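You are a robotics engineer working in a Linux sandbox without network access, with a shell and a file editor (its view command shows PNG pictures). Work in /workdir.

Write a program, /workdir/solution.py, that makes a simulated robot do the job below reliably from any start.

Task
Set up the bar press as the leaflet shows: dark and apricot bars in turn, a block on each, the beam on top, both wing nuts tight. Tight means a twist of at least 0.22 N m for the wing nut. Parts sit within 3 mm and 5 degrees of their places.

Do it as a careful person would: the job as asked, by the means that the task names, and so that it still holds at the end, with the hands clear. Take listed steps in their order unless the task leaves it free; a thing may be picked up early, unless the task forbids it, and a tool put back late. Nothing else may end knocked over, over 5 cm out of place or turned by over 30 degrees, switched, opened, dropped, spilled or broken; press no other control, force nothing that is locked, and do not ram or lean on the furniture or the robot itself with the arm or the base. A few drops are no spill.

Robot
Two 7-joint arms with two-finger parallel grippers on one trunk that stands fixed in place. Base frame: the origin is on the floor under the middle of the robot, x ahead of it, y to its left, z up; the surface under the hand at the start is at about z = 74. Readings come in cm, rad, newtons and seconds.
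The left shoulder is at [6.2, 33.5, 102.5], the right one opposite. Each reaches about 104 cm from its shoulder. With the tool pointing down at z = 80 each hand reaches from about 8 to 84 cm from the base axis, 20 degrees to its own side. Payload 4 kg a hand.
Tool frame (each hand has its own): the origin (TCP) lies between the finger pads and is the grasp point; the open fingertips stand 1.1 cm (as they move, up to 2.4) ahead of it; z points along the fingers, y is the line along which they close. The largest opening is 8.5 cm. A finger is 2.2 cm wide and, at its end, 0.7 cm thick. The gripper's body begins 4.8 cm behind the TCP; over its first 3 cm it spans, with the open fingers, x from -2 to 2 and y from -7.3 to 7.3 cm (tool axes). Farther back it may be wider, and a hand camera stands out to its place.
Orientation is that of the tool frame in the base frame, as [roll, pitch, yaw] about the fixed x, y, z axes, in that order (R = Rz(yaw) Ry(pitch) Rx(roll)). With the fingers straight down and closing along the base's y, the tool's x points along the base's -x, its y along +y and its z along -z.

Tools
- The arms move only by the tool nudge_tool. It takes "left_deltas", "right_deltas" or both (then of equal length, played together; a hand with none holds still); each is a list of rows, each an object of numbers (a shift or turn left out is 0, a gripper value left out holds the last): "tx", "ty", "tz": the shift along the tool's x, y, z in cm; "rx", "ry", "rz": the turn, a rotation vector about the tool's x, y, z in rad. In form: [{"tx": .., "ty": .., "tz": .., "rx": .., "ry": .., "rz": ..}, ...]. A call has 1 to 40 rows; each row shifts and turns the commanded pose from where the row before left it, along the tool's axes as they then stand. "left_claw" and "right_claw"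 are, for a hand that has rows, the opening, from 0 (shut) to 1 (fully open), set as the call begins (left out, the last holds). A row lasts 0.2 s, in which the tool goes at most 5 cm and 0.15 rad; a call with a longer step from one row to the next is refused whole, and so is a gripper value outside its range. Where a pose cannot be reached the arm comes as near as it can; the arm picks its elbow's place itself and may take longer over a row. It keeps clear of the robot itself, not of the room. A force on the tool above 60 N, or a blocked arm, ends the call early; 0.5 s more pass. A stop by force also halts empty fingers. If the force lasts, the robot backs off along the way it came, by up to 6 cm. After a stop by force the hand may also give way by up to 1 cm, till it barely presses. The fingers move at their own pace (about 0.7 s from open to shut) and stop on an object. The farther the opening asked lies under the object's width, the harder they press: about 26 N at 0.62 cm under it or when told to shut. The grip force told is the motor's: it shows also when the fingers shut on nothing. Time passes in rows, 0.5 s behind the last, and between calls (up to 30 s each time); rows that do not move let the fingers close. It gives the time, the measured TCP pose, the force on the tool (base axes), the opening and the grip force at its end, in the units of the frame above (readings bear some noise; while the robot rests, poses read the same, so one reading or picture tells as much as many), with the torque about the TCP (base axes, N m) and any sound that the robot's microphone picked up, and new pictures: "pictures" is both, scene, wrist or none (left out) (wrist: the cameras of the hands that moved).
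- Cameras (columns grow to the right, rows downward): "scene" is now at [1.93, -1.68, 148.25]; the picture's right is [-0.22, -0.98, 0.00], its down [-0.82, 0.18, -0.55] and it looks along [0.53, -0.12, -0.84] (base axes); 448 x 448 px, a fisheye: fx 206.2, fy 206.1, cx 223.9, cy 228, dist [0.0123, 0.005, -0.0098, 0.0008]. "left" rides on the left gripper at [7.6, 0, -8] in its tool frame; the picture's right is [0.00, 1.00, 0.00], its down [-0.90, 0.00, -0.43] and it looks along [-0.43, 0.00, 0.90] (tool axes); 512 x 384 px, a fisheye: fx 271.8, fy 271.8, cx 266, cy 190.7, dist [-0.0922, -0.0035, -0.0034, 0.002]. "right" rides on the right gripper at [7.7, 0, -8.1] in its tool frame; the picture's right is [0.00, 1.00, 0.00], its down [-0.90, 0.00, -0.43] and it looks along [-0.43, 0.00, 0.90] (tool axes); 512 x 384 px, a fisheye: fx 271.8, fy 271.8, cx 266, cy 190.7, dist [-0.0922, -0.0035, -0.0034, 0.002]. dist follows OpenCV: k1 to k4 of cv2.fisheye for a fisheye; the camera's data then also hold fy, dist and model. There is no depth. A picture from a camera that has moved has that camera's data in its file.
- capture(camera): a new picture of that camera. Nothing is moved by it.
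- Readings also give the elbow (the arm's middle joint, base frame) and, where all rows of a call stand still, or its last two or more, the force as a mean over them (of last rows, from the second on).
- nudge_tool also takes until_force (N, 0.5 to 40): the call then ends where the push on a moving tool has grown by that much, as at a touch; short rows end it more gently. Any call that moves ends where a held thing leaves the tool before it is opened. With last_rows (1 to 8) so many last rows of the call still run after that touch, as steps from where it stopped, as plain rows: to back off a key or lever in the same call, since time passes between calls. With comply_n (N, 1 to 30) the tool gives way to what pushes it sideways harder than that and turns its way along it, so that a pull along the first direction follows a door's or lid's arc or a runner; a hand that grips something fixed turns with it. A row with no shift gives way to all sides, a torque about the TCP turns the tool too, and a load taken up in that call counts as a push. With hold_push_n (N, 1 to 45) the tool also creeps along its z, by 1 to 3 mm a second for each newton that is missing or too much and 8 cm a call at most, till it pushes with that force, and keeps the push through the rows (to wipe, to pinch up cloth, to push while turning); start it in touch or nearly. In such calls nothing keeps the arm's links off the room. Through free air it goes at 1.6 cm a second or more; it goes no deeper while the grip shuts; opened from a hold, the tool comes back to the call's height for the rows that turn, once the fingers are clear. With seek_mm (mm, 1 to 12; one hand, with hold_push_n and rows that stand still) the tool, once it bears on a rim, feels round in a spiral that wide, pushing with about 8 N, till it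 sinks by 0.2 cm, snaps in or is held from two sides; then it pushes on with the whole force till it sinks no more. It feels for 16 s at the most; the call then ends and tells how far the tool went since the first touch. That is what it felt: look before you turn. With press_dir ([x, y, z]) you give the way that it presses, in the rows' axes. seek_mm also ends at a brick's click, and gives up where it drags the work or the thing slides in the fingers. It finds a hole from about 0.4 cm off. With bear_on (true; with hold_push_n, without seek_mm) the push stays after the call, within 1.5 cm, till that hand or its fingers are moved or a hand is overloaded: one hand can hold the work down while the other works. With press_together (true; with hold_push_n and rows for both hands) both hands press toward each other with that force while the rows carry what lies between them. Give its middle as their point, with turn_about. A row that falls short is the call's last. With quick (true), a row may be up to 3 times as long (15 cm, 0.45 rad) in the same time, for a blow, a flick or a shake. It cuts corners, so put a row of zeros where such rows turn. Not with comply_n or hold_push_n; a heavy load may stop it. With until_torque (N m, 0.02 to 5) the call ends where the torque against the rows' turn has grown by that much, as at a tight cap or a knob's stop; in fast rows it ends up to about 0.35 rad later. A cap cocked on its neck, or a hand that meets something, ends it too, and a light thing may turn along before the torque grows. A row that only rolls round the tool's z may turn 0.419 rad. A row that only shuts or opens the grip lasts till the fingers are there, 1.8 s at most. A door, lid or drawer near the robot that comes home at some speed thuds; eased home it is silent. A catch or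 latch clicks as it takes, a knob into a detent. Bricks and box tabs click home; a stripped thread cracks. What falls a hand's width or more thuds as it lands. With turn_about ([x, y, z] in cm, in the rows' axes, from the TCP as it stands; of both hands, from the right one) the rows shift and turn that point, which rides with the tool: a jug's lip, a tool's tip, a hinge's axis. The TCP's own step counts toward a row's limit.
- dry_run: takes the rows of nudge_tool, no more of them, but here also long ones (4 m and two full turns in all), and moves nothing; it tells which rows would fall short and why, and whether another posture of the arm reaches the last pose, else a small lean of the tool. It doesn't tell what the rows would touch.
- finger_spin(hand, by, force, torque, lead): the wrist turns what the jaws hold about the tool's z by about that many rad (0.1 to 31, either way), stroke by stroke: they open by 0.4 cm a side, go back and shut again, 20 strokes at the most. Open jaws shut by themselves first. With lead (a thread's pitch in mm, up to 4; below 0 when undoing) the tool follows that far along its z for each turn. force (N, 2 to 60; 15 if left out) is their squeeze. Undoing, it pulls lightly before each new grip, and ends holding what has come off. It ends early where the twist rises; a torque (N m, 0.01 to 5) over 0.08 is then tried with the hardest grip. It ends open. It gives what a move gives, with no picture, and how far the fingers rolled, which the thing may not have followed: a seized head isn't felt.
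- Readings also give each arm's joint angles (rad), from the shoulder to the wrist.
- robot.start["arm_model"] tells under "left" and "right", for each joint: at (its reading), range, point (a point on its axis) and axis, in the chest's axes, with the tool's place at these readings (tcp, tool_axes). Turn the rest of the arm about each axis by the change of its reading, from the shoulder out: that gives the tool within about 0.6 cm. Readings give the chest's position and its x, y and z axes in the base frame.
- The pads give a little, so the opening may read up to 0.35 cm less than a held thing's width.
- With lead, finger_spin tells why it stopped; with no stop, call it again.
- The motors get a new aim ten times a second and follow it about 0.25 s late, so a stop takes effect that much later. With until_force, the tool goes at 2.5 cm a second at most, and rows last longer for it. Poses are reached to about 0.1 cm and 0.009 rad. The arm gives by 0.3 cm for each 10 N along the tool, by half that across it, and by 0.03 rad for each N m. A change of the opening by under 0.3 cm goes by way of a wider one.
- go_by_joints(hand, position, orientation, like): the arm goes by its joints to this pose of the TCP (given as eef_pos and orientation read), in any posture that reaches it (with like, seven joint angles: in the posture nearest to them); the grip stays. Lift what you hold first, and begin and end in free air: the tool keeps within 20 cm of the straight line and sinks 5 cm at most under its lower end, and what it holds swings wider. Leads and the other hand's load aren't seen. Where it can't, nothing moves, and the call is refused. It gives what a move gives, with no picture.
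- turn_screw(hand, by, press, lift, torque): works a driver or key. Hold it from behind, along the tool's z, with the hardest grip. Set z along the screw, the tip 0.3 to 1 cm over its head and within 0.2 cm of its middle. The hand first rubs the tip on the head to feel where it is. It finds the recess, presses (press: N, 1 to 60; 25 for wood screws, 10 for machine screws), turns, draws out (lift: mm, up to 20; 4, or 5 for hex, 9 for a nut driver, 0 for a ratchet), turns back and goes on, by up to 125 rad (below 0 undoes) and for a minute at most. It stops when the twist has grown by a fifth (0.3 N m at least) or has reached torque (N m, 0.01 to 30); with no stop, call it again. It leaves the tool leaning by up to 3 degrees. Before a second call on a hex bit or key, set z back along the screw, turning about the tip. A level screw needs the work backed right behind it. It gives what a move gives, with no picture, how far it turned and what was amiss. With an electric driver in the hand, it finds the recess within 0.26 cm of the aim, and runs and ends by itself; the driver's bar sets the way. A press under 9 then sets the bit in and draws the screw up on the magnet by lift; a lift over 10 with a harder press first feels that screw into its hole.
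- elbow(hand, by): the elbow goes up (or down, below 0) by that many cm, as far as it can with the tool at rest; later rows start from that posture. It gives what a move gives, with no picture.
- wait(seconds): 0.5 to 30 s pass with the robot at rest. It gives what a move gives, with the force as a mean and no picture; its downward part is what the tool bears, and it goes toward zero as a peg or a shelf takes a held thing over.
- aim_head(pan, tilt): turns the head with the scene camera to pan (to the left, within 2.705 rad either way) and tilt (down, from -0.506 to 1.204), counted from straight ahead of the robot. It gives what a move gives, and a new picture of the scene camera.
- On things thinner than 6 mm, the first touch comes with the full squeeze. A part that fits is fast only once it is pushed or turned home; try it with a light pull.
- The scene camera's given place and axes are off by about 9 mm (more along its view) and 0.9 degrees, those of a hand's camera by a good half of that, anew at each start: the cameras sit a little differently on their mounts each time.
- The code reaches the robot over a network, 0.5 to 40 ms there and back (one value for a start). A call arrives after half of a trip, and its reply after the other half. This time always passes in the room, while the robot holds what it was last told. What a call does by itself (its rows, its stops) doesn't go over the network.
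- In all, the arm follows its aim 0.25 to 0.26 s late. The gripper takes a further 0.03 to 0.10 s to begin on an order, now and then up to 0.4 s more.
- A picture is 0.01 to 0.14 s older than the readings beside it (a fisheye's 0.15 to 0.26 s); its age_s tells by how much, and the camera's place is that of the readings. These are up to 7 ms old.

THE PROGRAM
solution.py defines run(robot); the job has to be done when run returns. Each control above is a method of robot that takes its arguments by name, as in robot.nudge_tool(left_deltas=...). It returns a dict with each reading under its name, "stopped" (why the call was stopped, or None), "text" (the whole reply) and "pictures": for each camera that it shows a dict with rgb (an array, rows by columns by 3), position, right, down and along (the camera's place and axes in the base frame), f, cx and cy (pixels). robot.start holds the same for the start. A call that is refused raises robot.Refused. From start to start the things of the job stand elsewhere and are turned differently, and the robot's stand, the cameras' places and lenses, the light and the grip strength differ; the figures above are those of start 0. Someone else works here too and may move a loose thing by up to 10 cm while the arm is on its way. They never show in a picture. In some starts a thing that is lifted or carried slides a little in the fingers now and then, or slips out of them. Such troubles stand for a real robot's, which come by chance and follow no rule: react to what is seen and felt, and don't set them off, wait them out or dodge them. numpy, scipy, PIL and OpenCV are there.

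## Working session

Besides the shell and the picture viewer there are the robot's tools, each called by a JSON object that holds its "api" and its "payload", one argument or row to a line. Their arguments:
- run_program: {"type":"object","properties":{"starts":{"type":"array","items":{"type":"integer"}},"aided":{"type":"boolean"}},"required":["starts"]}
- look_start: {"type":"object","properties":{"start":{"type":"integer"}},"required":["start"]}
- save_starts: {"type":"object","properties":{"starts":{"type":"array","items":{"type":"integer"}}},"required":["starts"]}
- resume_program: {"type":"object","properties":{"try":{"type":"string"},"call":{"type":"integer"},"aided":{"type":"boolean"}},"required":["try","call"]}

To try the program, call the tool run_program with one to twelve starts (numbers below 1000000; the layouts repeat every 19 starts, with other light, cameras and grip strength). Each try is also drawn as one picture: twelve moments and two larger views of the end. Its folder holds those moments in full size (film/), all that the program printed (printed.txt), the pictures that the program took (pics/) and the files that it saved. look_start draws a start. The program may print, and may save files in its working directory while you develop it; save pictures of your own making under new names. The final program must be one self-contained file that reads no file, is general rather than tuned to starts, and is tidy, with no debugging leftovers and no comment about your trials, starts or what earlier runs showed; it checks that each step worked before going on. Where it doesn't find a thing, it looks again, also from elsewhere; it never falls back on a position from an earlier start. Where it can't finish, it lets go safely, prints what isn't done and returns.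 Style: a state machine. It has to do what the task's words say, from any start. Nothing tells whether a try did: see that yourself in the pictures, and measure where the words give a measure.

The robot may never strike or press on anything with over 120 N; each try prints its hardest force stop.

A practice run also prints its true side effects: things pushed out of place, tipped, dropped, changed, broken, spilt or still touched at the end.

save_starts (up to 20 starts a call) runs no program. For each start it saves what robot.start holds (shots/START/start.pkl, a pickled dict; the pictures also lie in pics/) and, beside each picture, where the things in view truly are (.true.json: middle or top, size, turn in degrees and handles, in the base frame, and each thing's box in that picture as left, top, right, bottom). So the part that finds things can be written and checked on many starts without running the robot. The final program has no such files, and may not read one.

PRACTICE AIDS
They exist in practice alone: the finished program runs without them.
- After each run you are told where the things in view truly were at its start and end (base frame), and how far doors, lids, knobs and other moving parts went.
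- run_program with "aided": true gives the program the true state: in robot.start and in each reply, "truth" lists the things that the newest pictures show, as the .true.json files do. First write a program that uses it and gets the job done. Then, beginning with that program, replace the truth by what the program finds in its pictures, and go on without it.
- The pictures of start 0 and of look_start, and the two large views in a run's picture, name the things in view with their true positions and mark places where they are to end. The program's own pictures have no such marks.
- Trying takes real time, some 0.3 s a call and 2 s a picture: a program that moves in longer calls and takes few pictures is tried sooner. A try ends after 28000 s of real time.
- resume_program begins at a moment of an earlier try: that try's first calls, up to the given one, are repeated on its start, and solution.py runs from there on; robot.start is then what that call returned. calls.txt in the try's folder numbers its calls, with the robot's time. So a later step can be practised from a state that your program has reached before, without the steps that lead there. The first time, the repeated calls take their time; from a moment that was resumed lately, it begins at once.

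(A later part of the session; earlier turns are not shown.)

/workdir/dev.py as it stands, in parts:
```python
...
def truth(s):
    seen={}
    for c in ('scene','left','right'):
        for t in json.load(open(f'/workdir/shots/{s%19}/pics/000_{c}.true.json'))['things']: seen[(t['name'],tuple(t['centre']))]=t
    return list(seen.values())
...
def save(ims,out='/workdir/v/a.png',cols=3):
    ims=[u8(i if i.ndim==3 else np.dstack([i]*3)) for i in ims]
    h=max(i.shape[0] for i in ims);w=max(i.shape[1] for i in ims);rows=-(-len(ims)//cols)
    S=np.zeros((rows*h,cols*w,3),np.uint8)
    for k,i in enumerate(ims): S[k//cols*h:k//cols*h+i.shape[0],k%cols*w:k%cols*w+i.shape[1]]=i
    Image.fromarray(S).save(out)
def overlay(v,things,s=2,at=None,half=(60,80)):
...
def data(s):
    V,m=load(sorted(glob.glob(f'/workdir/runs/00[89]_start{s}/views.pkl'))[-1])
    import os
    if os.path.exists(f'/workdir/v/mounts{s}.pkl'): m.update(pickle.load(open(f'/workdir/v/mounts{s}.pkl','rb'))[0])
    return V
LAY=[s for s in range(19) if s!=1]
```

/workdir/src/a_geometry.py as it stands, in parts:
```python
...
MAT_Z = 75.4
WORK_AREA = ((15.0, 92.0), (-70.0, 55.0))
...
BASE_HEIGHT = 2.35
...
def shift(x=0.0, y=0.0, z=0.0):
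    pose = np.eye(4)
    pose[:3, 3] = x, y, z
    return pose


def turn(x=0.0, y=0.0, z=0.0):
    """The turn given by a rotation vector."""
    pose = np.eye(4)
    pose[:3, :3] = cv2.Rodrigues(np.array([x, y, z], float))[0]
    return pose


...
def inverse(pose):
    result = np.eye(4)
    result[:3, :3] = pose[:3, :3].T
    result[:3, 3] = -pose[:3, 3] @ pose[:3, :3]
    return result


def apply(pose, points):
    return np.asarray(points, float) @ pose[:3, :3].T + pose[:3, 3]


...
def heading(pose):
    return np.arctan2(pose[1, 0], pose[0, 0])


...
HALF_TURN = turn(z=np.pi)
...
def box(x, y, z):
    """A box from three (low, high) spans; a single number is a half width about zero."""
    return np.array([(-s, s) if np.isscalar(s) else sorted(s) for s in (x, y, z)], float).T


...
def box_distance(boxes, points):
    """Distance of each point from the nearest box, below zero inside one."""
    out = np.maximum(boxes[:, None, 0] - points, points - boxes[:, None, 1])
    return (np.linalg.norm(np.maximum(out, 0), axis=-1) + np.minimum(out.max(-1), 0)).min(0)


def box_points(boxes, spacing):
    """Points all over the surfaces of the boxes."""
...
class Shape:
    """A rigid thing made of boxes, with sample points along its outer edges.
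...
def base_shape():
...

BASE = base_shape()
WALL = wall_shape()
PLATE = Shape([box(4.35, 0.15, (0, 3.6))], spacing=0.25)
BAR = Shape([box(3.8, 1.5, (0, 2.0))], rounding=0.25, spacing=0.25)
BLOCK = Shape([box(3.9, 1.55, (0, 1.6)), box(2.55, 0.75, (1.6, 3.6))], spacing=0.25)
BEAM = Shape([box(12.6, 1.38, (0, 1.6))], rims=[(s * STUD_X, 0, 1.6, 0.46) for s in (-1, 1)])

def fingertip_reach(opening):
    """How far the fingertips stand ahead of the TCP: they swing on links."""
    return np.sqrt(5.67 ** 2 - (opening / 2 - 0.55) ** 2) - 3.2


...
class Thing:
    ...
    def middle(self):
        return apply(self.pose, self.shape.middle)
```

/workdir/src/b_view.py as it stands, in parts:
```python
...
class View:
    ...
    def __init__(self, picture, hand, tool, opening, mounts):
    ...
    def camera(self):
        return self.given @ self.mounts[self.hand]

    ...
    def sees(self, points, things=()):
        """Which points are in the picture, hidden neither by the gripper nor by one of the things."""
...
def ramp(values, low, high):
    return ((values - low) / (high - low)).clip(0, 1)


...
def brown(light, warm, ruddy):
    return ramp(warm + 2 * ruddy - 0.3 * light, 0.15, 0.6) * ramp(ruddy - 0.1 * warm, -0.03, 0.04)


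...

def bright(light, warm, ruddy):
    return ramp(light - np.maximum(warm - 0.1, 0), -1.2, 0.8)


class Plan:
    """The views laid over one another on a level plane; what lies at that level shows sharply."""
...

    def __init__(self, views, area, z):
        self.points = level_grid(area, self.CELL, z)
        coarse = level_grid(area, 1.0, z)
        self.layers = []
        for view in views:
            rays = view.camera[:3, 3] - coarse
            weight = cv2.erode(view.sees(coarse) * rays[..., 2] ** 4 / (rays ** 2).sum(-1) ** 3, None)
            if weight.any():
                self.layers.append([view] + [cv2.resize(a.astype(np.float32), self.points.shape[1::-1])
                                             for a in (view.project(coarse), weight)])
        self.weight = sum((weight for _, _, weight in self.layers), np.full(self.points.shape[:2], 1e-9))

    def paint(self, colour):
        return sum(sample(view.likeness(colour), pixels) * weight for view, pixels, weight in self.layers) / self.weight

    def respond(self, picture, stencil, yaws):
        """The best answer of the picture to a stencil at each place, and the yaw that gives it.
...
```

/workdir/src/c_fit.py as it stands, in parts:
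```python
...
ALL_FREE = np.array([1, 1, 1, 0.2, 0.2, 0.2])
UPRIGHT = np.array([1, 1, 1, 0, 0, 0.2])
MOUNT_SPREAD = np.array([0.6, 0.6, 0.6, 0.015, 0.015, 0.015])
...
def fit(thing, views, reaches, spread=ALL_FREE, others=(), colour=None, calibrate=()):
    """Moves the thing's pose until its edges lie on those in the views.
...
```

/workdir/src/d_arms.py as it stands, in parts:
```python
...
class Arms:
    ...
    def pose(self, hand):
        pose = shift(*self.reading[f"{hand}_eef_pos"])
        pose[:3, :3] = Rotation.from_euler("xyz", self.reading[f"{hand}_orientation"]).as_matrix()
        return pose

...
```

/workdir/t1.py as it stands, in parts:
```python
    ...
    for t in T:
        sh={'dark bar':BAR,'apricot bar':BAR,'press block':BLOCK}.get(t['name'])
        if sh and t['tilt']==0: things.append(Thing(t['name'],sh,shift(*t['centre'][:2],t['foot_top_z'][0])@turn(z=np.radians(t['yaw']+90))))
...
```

View /workdir/v/a.png

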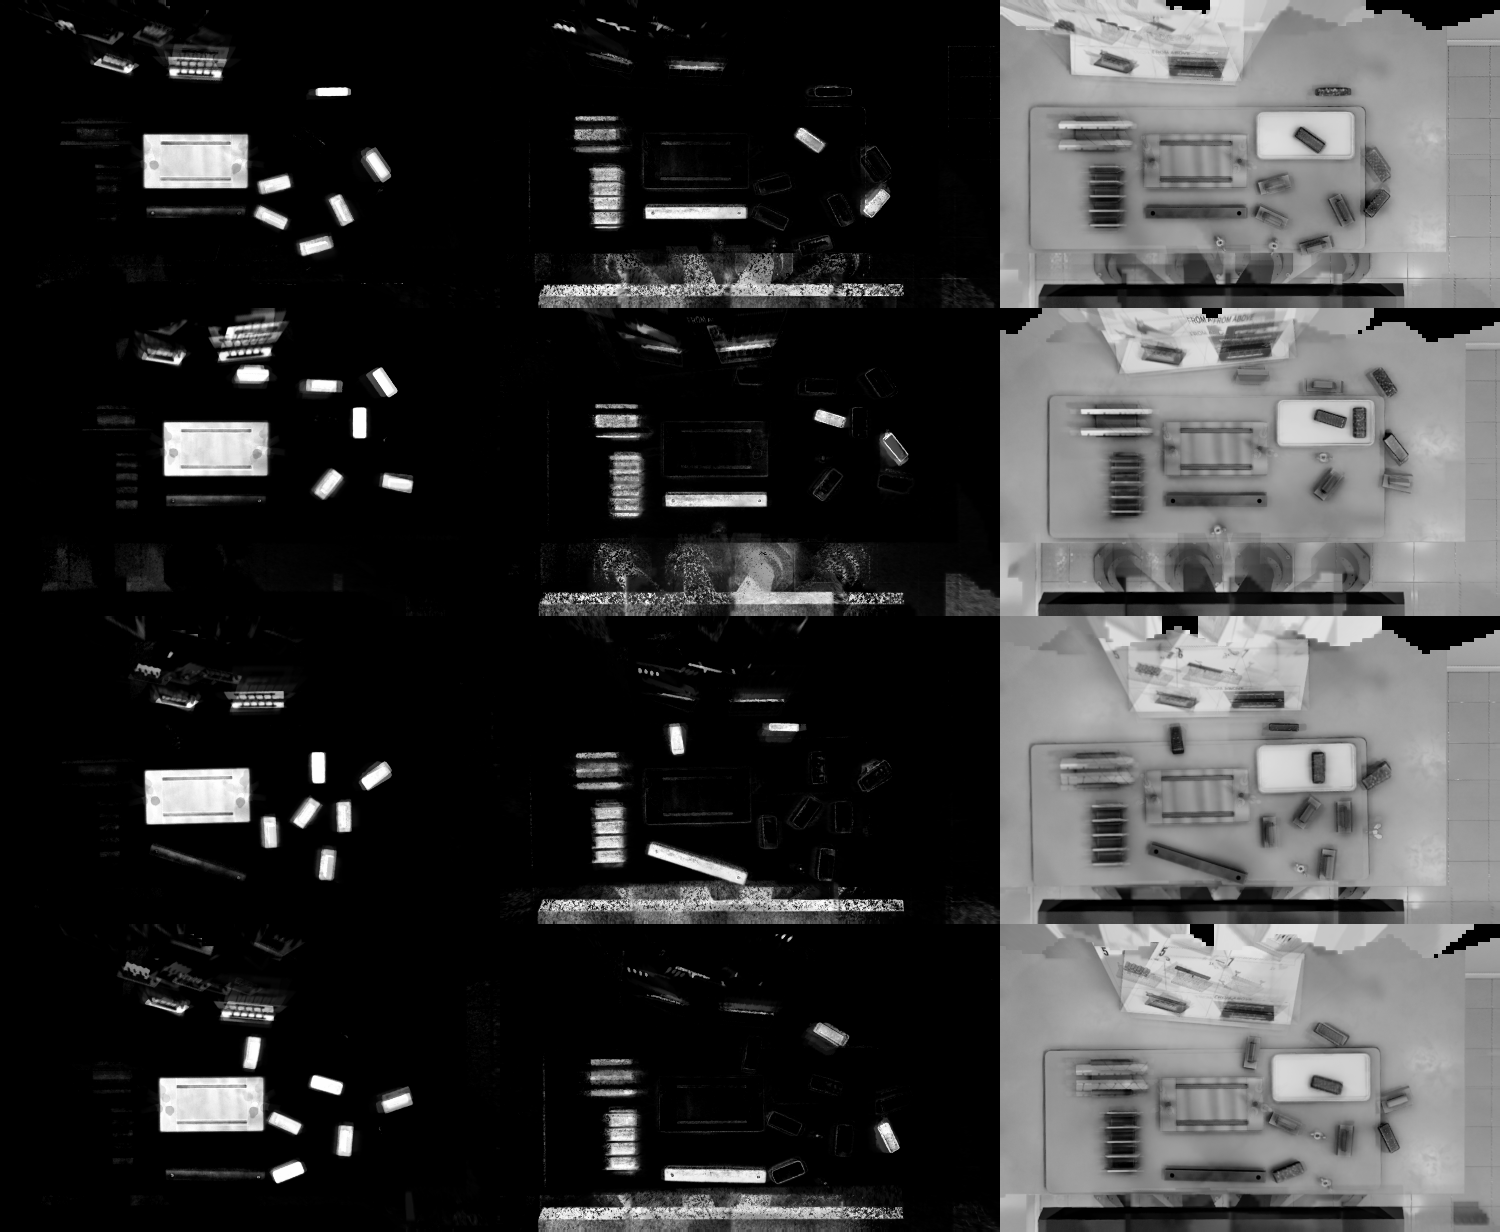

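```bash
cd /workdir && python - <<'E'
s=open('src/b_view.py').read()
s=s.replace("return ramp(warm + 2 * ruddy - 0.3 * light, 0.15, 0.6) * ramp(ruddy - 0.1 * warm, -0.03, 0.04)",
"return ramp(warm + 2 * ruddy - 0.3 * light, 0.1, 0.55) * ramp(ruddy - 0.1 * warm, -0.03, 0.04) * ramp(light, -2, -1.5)")
open('src/b_view.py','w').write(s)
E
cat > t2.py <<'E'
exec(open('/workdir/dev.py').read())
ims=[]
def disc(r0,r1,R=8):
    y,x=np.mgrid[-R:R+1,-R:R+1]*.25; d=np.hypot(x,y); k=ramp(d,r0-.12,r0+.12)*(1-ramp(d,r1-.12,r1+.12)); return k/k.sum()
def metal(light,warm,ruddy): return light.clip(-1.5,1)-2*np.maximum(warm-.15,0)
N={}
for s in LAY:
    V=data(s); best=None
    for z in (75.4,76.7):
        P=Plan(V,WORK_AREA,z); im=P.paint(metal).astype(np.float32)
        f=lambda a,b: cv2.filter2D(im,-1,disc(a,b).astype(np.float32))
        R=np.minimum(f(.5,.85)-f(-1,.25),f(.5,.85)-f(1.1,1.5))*(P.paint(golden)<.1)
        best=R if best is None else np.maximum(best,R)
    c=[]
    for k in range(3):
        i=np.unravel_index(best.argmax(),best.shape); p=P.points[i]; c.append((*p[:2],round(best[i],2))); best[np.linalg.norm(P.points-p,axis=-1)<3]=0
        v=min((v for v in V if v.sees(p[None])[0]),key=lambda v:np.linalg.norm(v.camera[:3,3]-p))
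        ims.append(overlay(v,[],3,p,(22,27)))
    print(s,np.array(c).round(2).tolist())
save(ims,cols=9)
E
python t2.py
```

```text
0 [[51.62, -15.88, 0.49], [38.38, -0.88, 0.4], [43.88, 21.38, 0.23]]
2 [[53.12, -24.88, 0.33], [89.12, 17.38, 0.33], [43.38, -15.62, 0.28]]
3 [[31.12, -0.12, 0.48], [30.38, -13.62, 0.35], [39.88, 27.38, 0.26]]
4 [[51.12, -42.88, 0.38], [37.62, -27.38, 0.35], [41.88, 17.88, 0.27]]
5 [[37.62, -32.12, 0.39], [24.62, -14.38, 0.36], [37.88, 21.88, 0.23]]
6 [[25.12, -15.12, 0.5], [30.62, -26.88, 0.47], [37.88, 25.12, 0.23]]
7 [[42.38, -2.38, 0.38], [58.12, -31.62, 0.33], [64.62, 37.38, 0.28]]
8 [[53.62, -2.62, 0.34], [31.62, 29.88, 0.24], [35.88, -39.38, 0.21]]Traceback (most recent call last):
  File "/workdir/t2.py", line 17, in <module>
    v=min((v for v in V if v.sees(p[None])[0]),key=lambda v:np.linalg.norm(v.camera[:3,3]-p))
ValueError: min() iterable argument is empty
```

View /workdir/v/a.png

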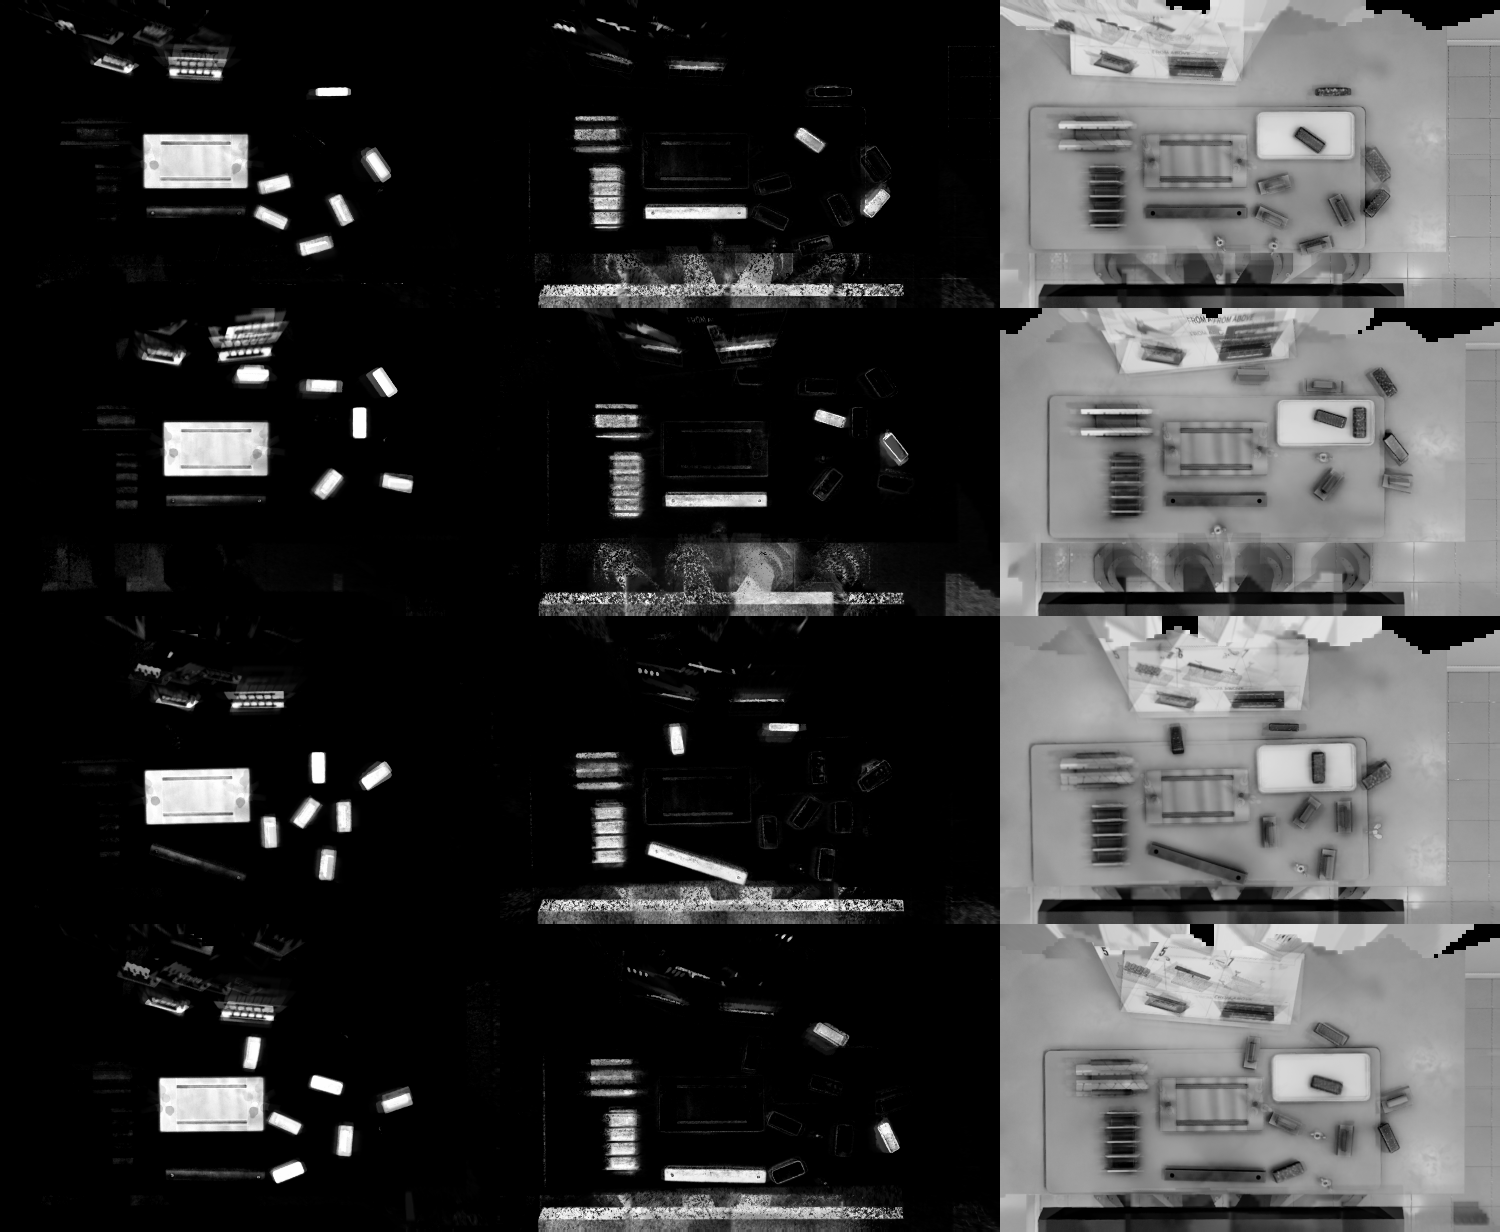

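```bash
cd /workdir && python - <<'E'
s=open('src/a_geometry.py').read()
s=s.replace('''

def fingertip_reach''','''LEAFLET = Shape([box(21, (0, 0.1), (0, 29.7))], bulk=[box(20.9, (0.1, 8), (0, 29.6))], spacing=1.5)


def fingertip_reach''',1)
s+='''

SHOULDER_BAR = Thing("shoulder bar", Shape([box((-3, 14), 42, (84, 89.7))], spacing=20), np.eye(4))
'''
open('src/a_geometry.py','w').write(s)
s=open('src/b_view.py').read()
s=s.replace("def __init__(self, views, area, z):","def __init__(self, views, area, z, things=()):").replace("cv2.erode(view.sees(coarse) *","cv2.erode(view.sees(coarse, things) *")
open('src/b_view.py','w').write(s)
E
cat > t2.py <<'E'
exec(open('/workdir/dev.py').read())
ims=[]
for s in (0,3,8,9,10,14,17,18):
    V=data(s)[:8];t0=time.time()
    P=Plan(V,WORK_AREA,74); im=P.paint(white)
    R,Y=P.respond(im,[(1,[box(21,(.2,1.2),1)]),(-1,[box(21,(-2,-.2),1)]),(.3,[box((19,21),(.2,1.2),1),box((-21,-19),(.2,1.2),1)]),(-.3,[box((22,24),(0,1),1),box((-24,-22),(0,1),1)])],np.radians(np.arange(-120,-59,3)))
    i=np.unravel_index(R.argmax(),R.shape)
    t=Thing('l',LEAFLET,shift(*P.points[i])@turn(z=Y[i])@turn(x=-.3))
    q=fit(t,V,(20,14,10,6),colour=white); q=fit(t,V,(4,3,2,2))
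    print(s,R[i].round(2),P.points[i],np.degrees(Y[i]).round(),t.pose[:3,3],np.degrees(Rotation.from_matrix(t.pose[:3,:3]).as_euler('xyz')),round(q,2),time.time()-t0)
    ims+=[overlay(V[4],[t],1)[:250]]
save(ims,cols=3)
E
python t2.py
```

```text
0 0.6 [80.12  3.88 74.  ] -87.0 [79.89  3.96 74.68] [-29.91  -0.1  -87.75] 0.95 2.24889874458313
3 0.53 [72.88 16.38 74.  ] -93.0 [72.86 16.27 74.68] [-29.56   0.09 -92.49] 0.94 1.9823970794677734
8 0.51 [63.12 -4.88 74.  ] -90.0 [63.38 -4.44 74.51] [-29.89   0.01 -89.7 ] 0.95 1.9717018604278564
9 0.56 [65.38 13.62 74.  ] -90.0 [64.53 14.17 73.72] [ -8.65  12.59 -93.33] 0.22 1.9886362552642822
10 0.48 [68.38  0.38 74.  ] -90.0 [68.33  0.59 74.57] [-29.81   0.03 -89.44] 0.94 1.9675486087799072
14 0.47 [68.62 -6.38 74.  ] -87.0 [68.52 -5.81 74.55] [-29.88   0.12 -87.47] 0.96 1.9507842063903809
17 0.47 [68.38  2.62 74.  ] -96.0 [68.52  3.22 74.55] [-29.77   0.05 -94.75] 0.94 1.9427783489227295
18 0.58 [78.38  1.12 74.  ] -99.0 [78.09  1.17 74.64] [-29.93   0.02 -98.43] 0.95 1.961855411529541
```

```bash
cd /workdir && python - <<'E'
s=open('src/b_view.py').read()
s=s.replace('''def bright(light, warm, ruddy):
    return ramp(light - np.maximum(warm - 0.1, 0), -1.2, 0.8)
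''','''def steel(light, warm, ruddy):
    return ramp(light - np.maximum(warm - 0.1, 0), -1.2, 0.8) - 0.5 * brown(light, warm, ruddy)
''')
open('src/b_view.py','w').write(s)
E
cat > src/e_find.py <<'E'
# ---------------------------------------------------------------- finding things

@dataclass
class Kind:
    """How to find one kind of thing: it shows as `stencil` in `colour` on the plan at height `level`.

    `rests` are the poses it may have, from that spot of the plan; `spread` tells how far it may be off them.
    """
    shape: Shape
    colour: object
    outline: object
    level: float
    stencil: list
    rests: list
    spread: np.ndarray


def patch(length, width, margin=1.0):
    """The stencil of a rectangle with these half sizes that stands out from what is around it."""
    sides = [box(length, (s * (width + 0.3), s * (width + 0.3 + margin)), 1) for s in (-1, 1)]
    ends = [box((s * (length + 0.3), s * (length + 0.3 + margin)), width, 1) for s in (-1, 1)]
    return [(1, [box(length, width, 1)]), (-0.6, sides), (-0.4, ends)]


def resting(shape, ground, *tilts):
    """Poses of the shape over the origin, lying on the ground with these (roll, pitch) in degrees."""
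    poses = [turn(y=np.radians(pitch)) @ turn(x=np.radians(roll)) @ shift(*-shape.middle) for roll, pitch in tilts]
    return [shift(z=ground - apply(pose, shape.corners)[:, 2].min()) @ pose for pose in poses]


def rolls(*angles):
    return [(angle, 0) for angle in angles]


BAR_RESTS = resting(BAR, 75.0, *rolls(0, 35, -35, 90))
BLOCK_RESTS = resting(BLOCK, 75.0, *rolls(0, 30, -30, 100, -100, 180))
KINDS = {
    "leaflet": Kind(LEAFLET, white, white, 74.6, [(1, [box(21, (0.2, 2.5), 1)]), (-1, [box(21, (-2.5, -0.2), 1)])],
                    [shift(z=74.6) @ turn(x=-np.pi / 6)], np.array([3, 1, 1, 0.005, 0.1, 0.1])),
    "base": Kind(BASE, golden, golden, 77.7, patch(12.8, 6.6), [shift(z=MAT_Z + BASE_HEIGHT)], ALL_FREE),
    "wall": Kind(WALL, white, white, 80.3, patch(8.8, 0.5), [shift(z=75.9), shift(z=75.9) @ HALF_TURN], STANDING),
    "plate": Kind(PLATE, steel, None, 79.4, patch(4.35, 0.15, 0.6), [shift(z=75.8)], STANDING),
    "beam": Kind(BEAM, brown, brown, 76.6, patch(12.6, 1.4), resting(BEAM, MAT_Z, *rolls(0)), ALL_FREE),
    "apricot bar": Kind(BAR, apricot, golden, 76.6, patch(3.8, 1.3), BAR_RESTS, ALL_FREE),
    "block": Kind(BLOCK, golden, golden, 76.8, patch(3.9, 1.5), BLOCK_RESTS, ALL_FREE),
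    "dark bar": Kind(BAR, brown, brown, 76.6, patch(3.8, 1.3), BAR_RESTS, ALL_FREE),
}


def best_views(views, thing, others, count=5):
    """The nearest views that show a good part of the thing."""
    points = apply(thing.pose, thing.shape.corners)
    showing = [view for view in views if view.sees(points, others).mean() > 0.3]
    return sorted(showing, key=lambda view: np.linalg.norm(view.camera[:3, 3] - thing.middle))[:count]


def neighbours(thing, things, reach):
    points = apply(thing.pose, box_points(thing.shape.boxes, 3))
    return [other for other in things if other is not thing and other.distance(points).min() < reach]


def refine(thing, views, things):
    """Fits a thing that is roughly placed; gives the share of its edges that match."""
    kind, others = KINDS[thing.name], neighbours(thing, things, 12)
    views = best_views(views, thing, others)
    if len(views) < 2:
        return 0.0
    if kind.outline:
        fit(thing, views, (14, 9, 6, 4), kind.spread, others, kind.outline)
    return fit(thing, views, (3, 2, 2), kind.spread, others)


def find(name, views, area, things, count):
    """Up to `count` things of a kind in the area, apart from the known things; the clearest first."""
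    kind = KINDS[name]
    plan = Plan(views, area, kind.level, [t for t in things if t.name in ("leaflet", "shoulder bar")])
    yaws = np.radians(np.arange(-120, -59, 3) if name == "leaflet" else np.arange(0, 180, 30 / kind.shape.high[0]))
    answer, yaw = plan.respond(plan.paint(kind.colour), kind.stencil, yaws)
    found = []
    for _ in range(count + 2):
        for thing in things + [thing for _, thing in found]:
            near = answer > 0.1
            answer[near] *= thing.distance(plan.points[near], plumb=True) > 0.6
        peak = np.unravel_index(answer.argmax(), answer.shape)
        strength, spot = answer[peak], shift(*plan.points[peak][:2]) @ turn(z=yaw[peak])
        if strength < 0.15:
            break
        answer[np.linalg.norm(plan.points - plan.points[peak], axis=-1) < 2] = 0
        guesses = [Thing(name, kind.shape, spot @ rest) for rest in kind.rests]
        matches = [refine(guess, views, things) for guess in guesses]
        DEBUG.append((name, spot[:2, 3], round(float(strength), 2), np.round(matches, 2)))
        if max(matches) > 0.45:
            found.append((max(matches) + strength, guesses[np.argmax(matches)]))
    return [thing for _, thing in sorted(found, key=lambda pair: -pair[0])[:count]]


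DEBUG = []
E
python - <<'E'
s=open('/workdir/src/a_geometry.py').read()
s=s.replace('''        return apply(self.pose, self.shape.middle)
''','''        return apply(self.pose, self.shape.middle)

    def distance(self, points, plumb=False):
        """How far each point is from the thing; with `plumb`, at the height of the thing's middle."""
        if plumb:
            points = points * (1, 1, 0) + (0, 0, self.middle[2])
        return box_distance(self.shape.boxes, apply(inverse(self.pose), points))
''')
s=s.replace("BASE = base_shape()","BASE = base_shape()\nRACK = Shape([box(6.5, 2.2, (-0.5, 2.4))], spacing=20)")
open('/workdir/src/a_geometry.py','w').write(s)
s=open('/workdir/src/c_fit.py').read()
s=s.replace("UPRIGHT = np.array([1, 1, 1, 0, 0, 0.2])","STANDING = np.array([1, 1, 0.15, 0.02, 0.01, 0.2])")
open('/workdir/src/c_fit.py','w').write(s)
E
cat > t3.py <<'E'
exec(open('/workdir/dev.py').read())
import sys
NAME={'press base':'base','side wall':'wall','cross plate':'plate','press block':'block'}
for s in map(int,sys.argv[1:]):
    V=data(s);t0=time.time(); things=[SHOULDER_BAR]; DEBUG.clear()
    for name,n in (('leaflet',1),('base',1),('wall',2),('plate',5),('beam',1),('apricot bar',2),('block',4),('dark bar',2)):
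        f=find(name,V,WORK_AREA,things,n); things+=f
        if len(f)<n: print('  MISSING',name)
        if name=='plate': things+=[Thing('rack',RACK,t.pose) for t in things if t.name in('wall','plate')]
    pickle.dump([(t.name,t.pose) for t in things],open(f'v/things{s}.pkl','wb')); pickle.dump(DEBUG,open(f'v/dbg{s}.pkl','wb'))
    out=[];worst=0
    for t in truth(s):
        n=NAME.get(t['name'],t['name']); c=[x for x in things if x.name==n]
        if not c: continue
        x=min(c,key=lambda x:np.linalg.norm(x.middle-t['centre'])); e=np.linalg.norm(x.middle-t['centre']); tilt=np.degrees(np.arccos(x.pose[2,2]))
        if 'bar' in n: tilt=min(tilt,180-tilt); t['tilt']=min(t['tilt'],180-t['tilt'])
        if e>.35 or abs(tilt-t['tilt'])>5: out.append((n,t['centre'],t['tilt'],(x.middle-t['centre']).round(2).tolist(),round(tilt)))
    print(s,round(time.time()-t0),'slots',[round(np.degrees(heading(t.pose))) for t in things if t.name=='wall'],'leaf',[t.pose[:2,3].round().tolist() for t in things if t.name=='leaflet'],out,flush=True)
E
export OMP_NUM_THREADS=1 OPENBLAS_NUM_THREADS=1; (python t3.py 0 2 3 4 5 6 7 8 9 > v/o1 2>&1 & python t3.py 10 11 12 13 14 15 16 17 18 > v/o2 2>&1; wait); cat v/o1 v/o2
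```

```text
0 33 slots [-92, 88] leaf [[80.0, 4.0]] [('wall', [63.5, 20.7, 78.1], 0, [-0.28, -0.06, 0.12], 7), ('dark bar', [48.9, -32.6, 76.4], 0, [-0.04, -0.13, 0.1], 7), ('apricot bar', [62.2, -38.8, 76.8], 0, [-0.08, -0.15, 0.11], 7)]
2 32 slots [90, 90] leaf [[80.0, 20.0]] [('wall', [61.4, 36.0, 78.1], 0, [-0.33, 0.06, 0.07], 9), ('dark bar', [73.0, 8.2, 75.0], 0, [0.13, -0.0, -0.12], 10)]
  MISSING leaflet
3 33 slots [-90, 90] leaf [] [('wall', [61.2, 31.0, 78.1], 0, [-0.49, 0.01, 0.11], 10)]
  MISSING plate
4 33 slots [90, -90] leaf [[80.0, -12.0]] [('plate', [41.0, 18.5, 77.6], 0, [3.38, -0.03, 0.03], 1), ('dark bar', [63.3, -34.8, 76.8], 0, [0.07, -0.01, 0.05], 8), ('apricot bar', [64.7, -48.4, 75.0], 0, [0.17, 0.31, 0.58], 22), ('dark bar', [69.9, -16.3, 76.4], 0, [0.09, -0.09, -0.09], 9)]
  MISSING leaflet
5 34 slots [-91, 88] leaf [] [('wall', [47.8, 26.2, 78.1], 0, [0.37, 0.02, 0.02], 9), ('wall', [52.6, 26.1, 78.1], 0, [0.84, -0.01, -0.01], 21), ('dark bar', [58.6, -11.8, 75.0], 0, [0.09, -0.07, -0.09], 11), ('block', [36.0, -17.0, 77.2], 0, [0.07, -0.44, 0.04], 14)]
  MISSING leaflet
6 34 slots [-91, 89] leaf [] [('wall', [55.9, 27.5, 78.1], 0, [-0.76, -0.1, 0.42], 19), ('dark bar', [30.3, -31.3, 76.4], 0, [-0.11, -0.09, 0.07], 10), ('apricot bar', [58.2, -6.0, 76.4], 0, [0.05, -0.07, 0.05], 7), ('apricot bar', [64.1, -31.9, 75.0], 0, [-0.02, -0.15, 0.09], 8)]
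  MISSING plate
7 35 slots [91, -89] leaf [[81.0, 10.0]] [('plate', [53.7, 34.4, 77.6], 0, [-3.25, -0.05, -0.08], 2), ('apricot bar', [74.7, -17.8, 75.0], 0, [0.14, 0.01, -0.15], 8), ('dark bar', [68.9, -32.6, 75.0], 0, [0.16, -0.04, -0.05], 15), ('apricot bar', [45.1, -33.4, 75.0], 0, [0.14, 0.03, -0.0], 9)]
8 36 slots [-90, -90] leaf [[63.0, -4.0]] [('wall', [46.4, 31.0, 78.1], 0, [0.43, 0.02, -0.06], 11), ('wall', [51.2, 31.0, 78.1], 0, [0.78, 0.06, -0.06], 20), ('apricot bar', [54.4, 4.6, 76.4], 0, [0.14, -0.05, -0.31], 9)]
9 38 slots [-90, -90] leaf [[78.0, 4.0]] [('dark bar', [64.3, -27.5, 76.8], 0, [0.05, -0.1, 0.05], 6)]
  MISSING leaflet
  MISSING plate
10 35 slots [-89, 91] leaf [] [('wall', [55.7, 30.7, 78.1], 0, [-0.58, 0.09, 0.35], 19), ('plate', [30.6, 27.7, 77.6], 0, [3.26, 0.12, -0.15], 2)]
11 37 slots [-90, -90] leaf [[83.0, 10.0]] [('wall', [71.3, 26.6, 78.1], 0, [0.23, -0.16, 0.12], 8), ('dark bar', [75.0, -6.8, 76.4], 0, [-0.01, -0.15, -0.09], 5)]
  MISSING leaflet
  MISSING plate
12 30 slots [-90, 90] leaf [] [('wall', [51.4, 26.0, 78.1], 0, [-0.37, -0.04, 0.26], 6), ('plate', [31.0, 23.5, 77.6], 0, [3.18, -0.04, 0.1], 2), ('dark bar', [49.7, -42.9, 75.0], 0, [-0.11, 0.19, 0.69], 22), ('dark bar', [59.3, -10.6, 76.4], 0, [-0.06, -0.07, 0.19], 6), ('apricot bar', [50.4, -7.7, 76.4], 0, [-0.0, -0.09, 0.01], 26)]
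13 32 slots [-90, 90] leaf [[78.0, 12.0]] [('wall', [61.4, 26.0, 78.1], 0, [-0.26, -0.1, 0.08], 9), ('dark bar', [74.8, -28.6, 75.0], 0, [0.14, -0.01, 0.09], 24), ('dark bar', [50.9, -33.5, 76.4], 0, [0.11, -0.02, 0.14], 5)]
14 31 slots [90, 90] leaf [[69.0, -6.0]] [('wall', [56.4, 16.0, 78.1], 0, [-0.6, -0.1, 0.21], 18), ('wall', [61.2, 16.0, 78.1], 0, [-0.35, -0.14, -0.05], 10), ('apricot bar', [58.3, -39.3, 76.8], 0, [0.02, -0.05, 0.0], 13), ('dark bar', [63.0, -4.9, 76.4], 0, [0.12, -0.11, -0.23], 24), ('apricot bar', [54.2, -53.2, 75.0], 0, [0.24, 0.22, 0.56], 21), ('block', [42.5, -57.0, 75.4], 111, [0.04, -0.17, -0.35], 112)]
  MISSING leaflet
15 30 slots [-90, 90] leaf [] [('wall', [56.2, 21.0, 78.1], 0, [-0.65, -0.01, -0.03], 18), ('dark bar', [56.9, -1.7, 76.4], 0, [-14.03, -42.41, 0.01], 3), ('block', [42.9, -23.6, 77.2], 0, [0.04, -0.01, -2.01], 179)]
  MISSING leaflet
16 31 slots [-90, 90] leaf [] [('wall', [56.2, 31.0, 78.1], 0, [-0.75, 0.07, 0.52], 19), ('plate', [31.0, 28.5, 77.6], 0, [3.29, -0.05, 0.06], 0), ('apricot bar', [58.3, 2.3, 76.4], 0, [0.03, -0.07, -0.11], 25), ('dark bar', [64.3, -24.3, 75.0], 0, [-0.11, -0.11, 0.07], 8), ('apricot bar', [34.0, -39.7, 75.0], 0, [-0.02, 0.04, 0.06], 64)]
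17 38 slots [-90, 90] leaf [[69.0, 3.0]] [('apricot bar', [29.8, -17.1, 76.4], 0, [-0.25, -0.08, -0.41], 86), ('dark bar', [64.3, -27.6, 75.0], 0, [0.05, -0.14, -0.04], 5), ('apricot bar', [51.6, -26.6, 76.8], 0, [0.15, 0.0, -0.05], 7)]
  MISSING plate
18 35 slots [-90, 90] leaf [[78.0, 1.0]] [('plate', [41.0, 18.5, 77.6], 0, [3.41, -0.04, -0.01], 1), ('block', [37.3, -6.3, 77.2], 0, [-0.07, -0.05, 0.03], 6), ('apricot bar', [70.2, -15.2, 76.4], 0, [0.08, 0.05, -0.09], 6)]
```

```bash
cd /workdir && cat > t2.py <<'E'
exec(open('/workdir/dev.py').read())
ims=[]
for s,name,xy in ((16,'apricot bar',(58.3,2.3)),(14,'dark bar',(63,-4.9)),(17,'apricot bar',(29.8,-17.1)),(15,'press block',(42.9,-23.6))):
    V=data(s); t=min((t for t in truth(s) if t['name']==name),key=lambda t:np.linalg.norm(np.array(t['centre'][:2])-xy))
    th=Thing(name,BAR if 'bar' in name else BLOCK,shift(*t['centre'][:2],t['foot_top_z'][0])@turn(z=np.radians(t['yaw']+90)))
    for v in best_views(V,th,[],5):
        ims.append(overlay(v,[th] if len(ims)%5>2 else [],3,th.middle,(40,50)))
    while len(ims)%5: ims.append(ims[-1]*0)
save(ims,cols=5)
E
python t2.py
```

```text
(no output)
```

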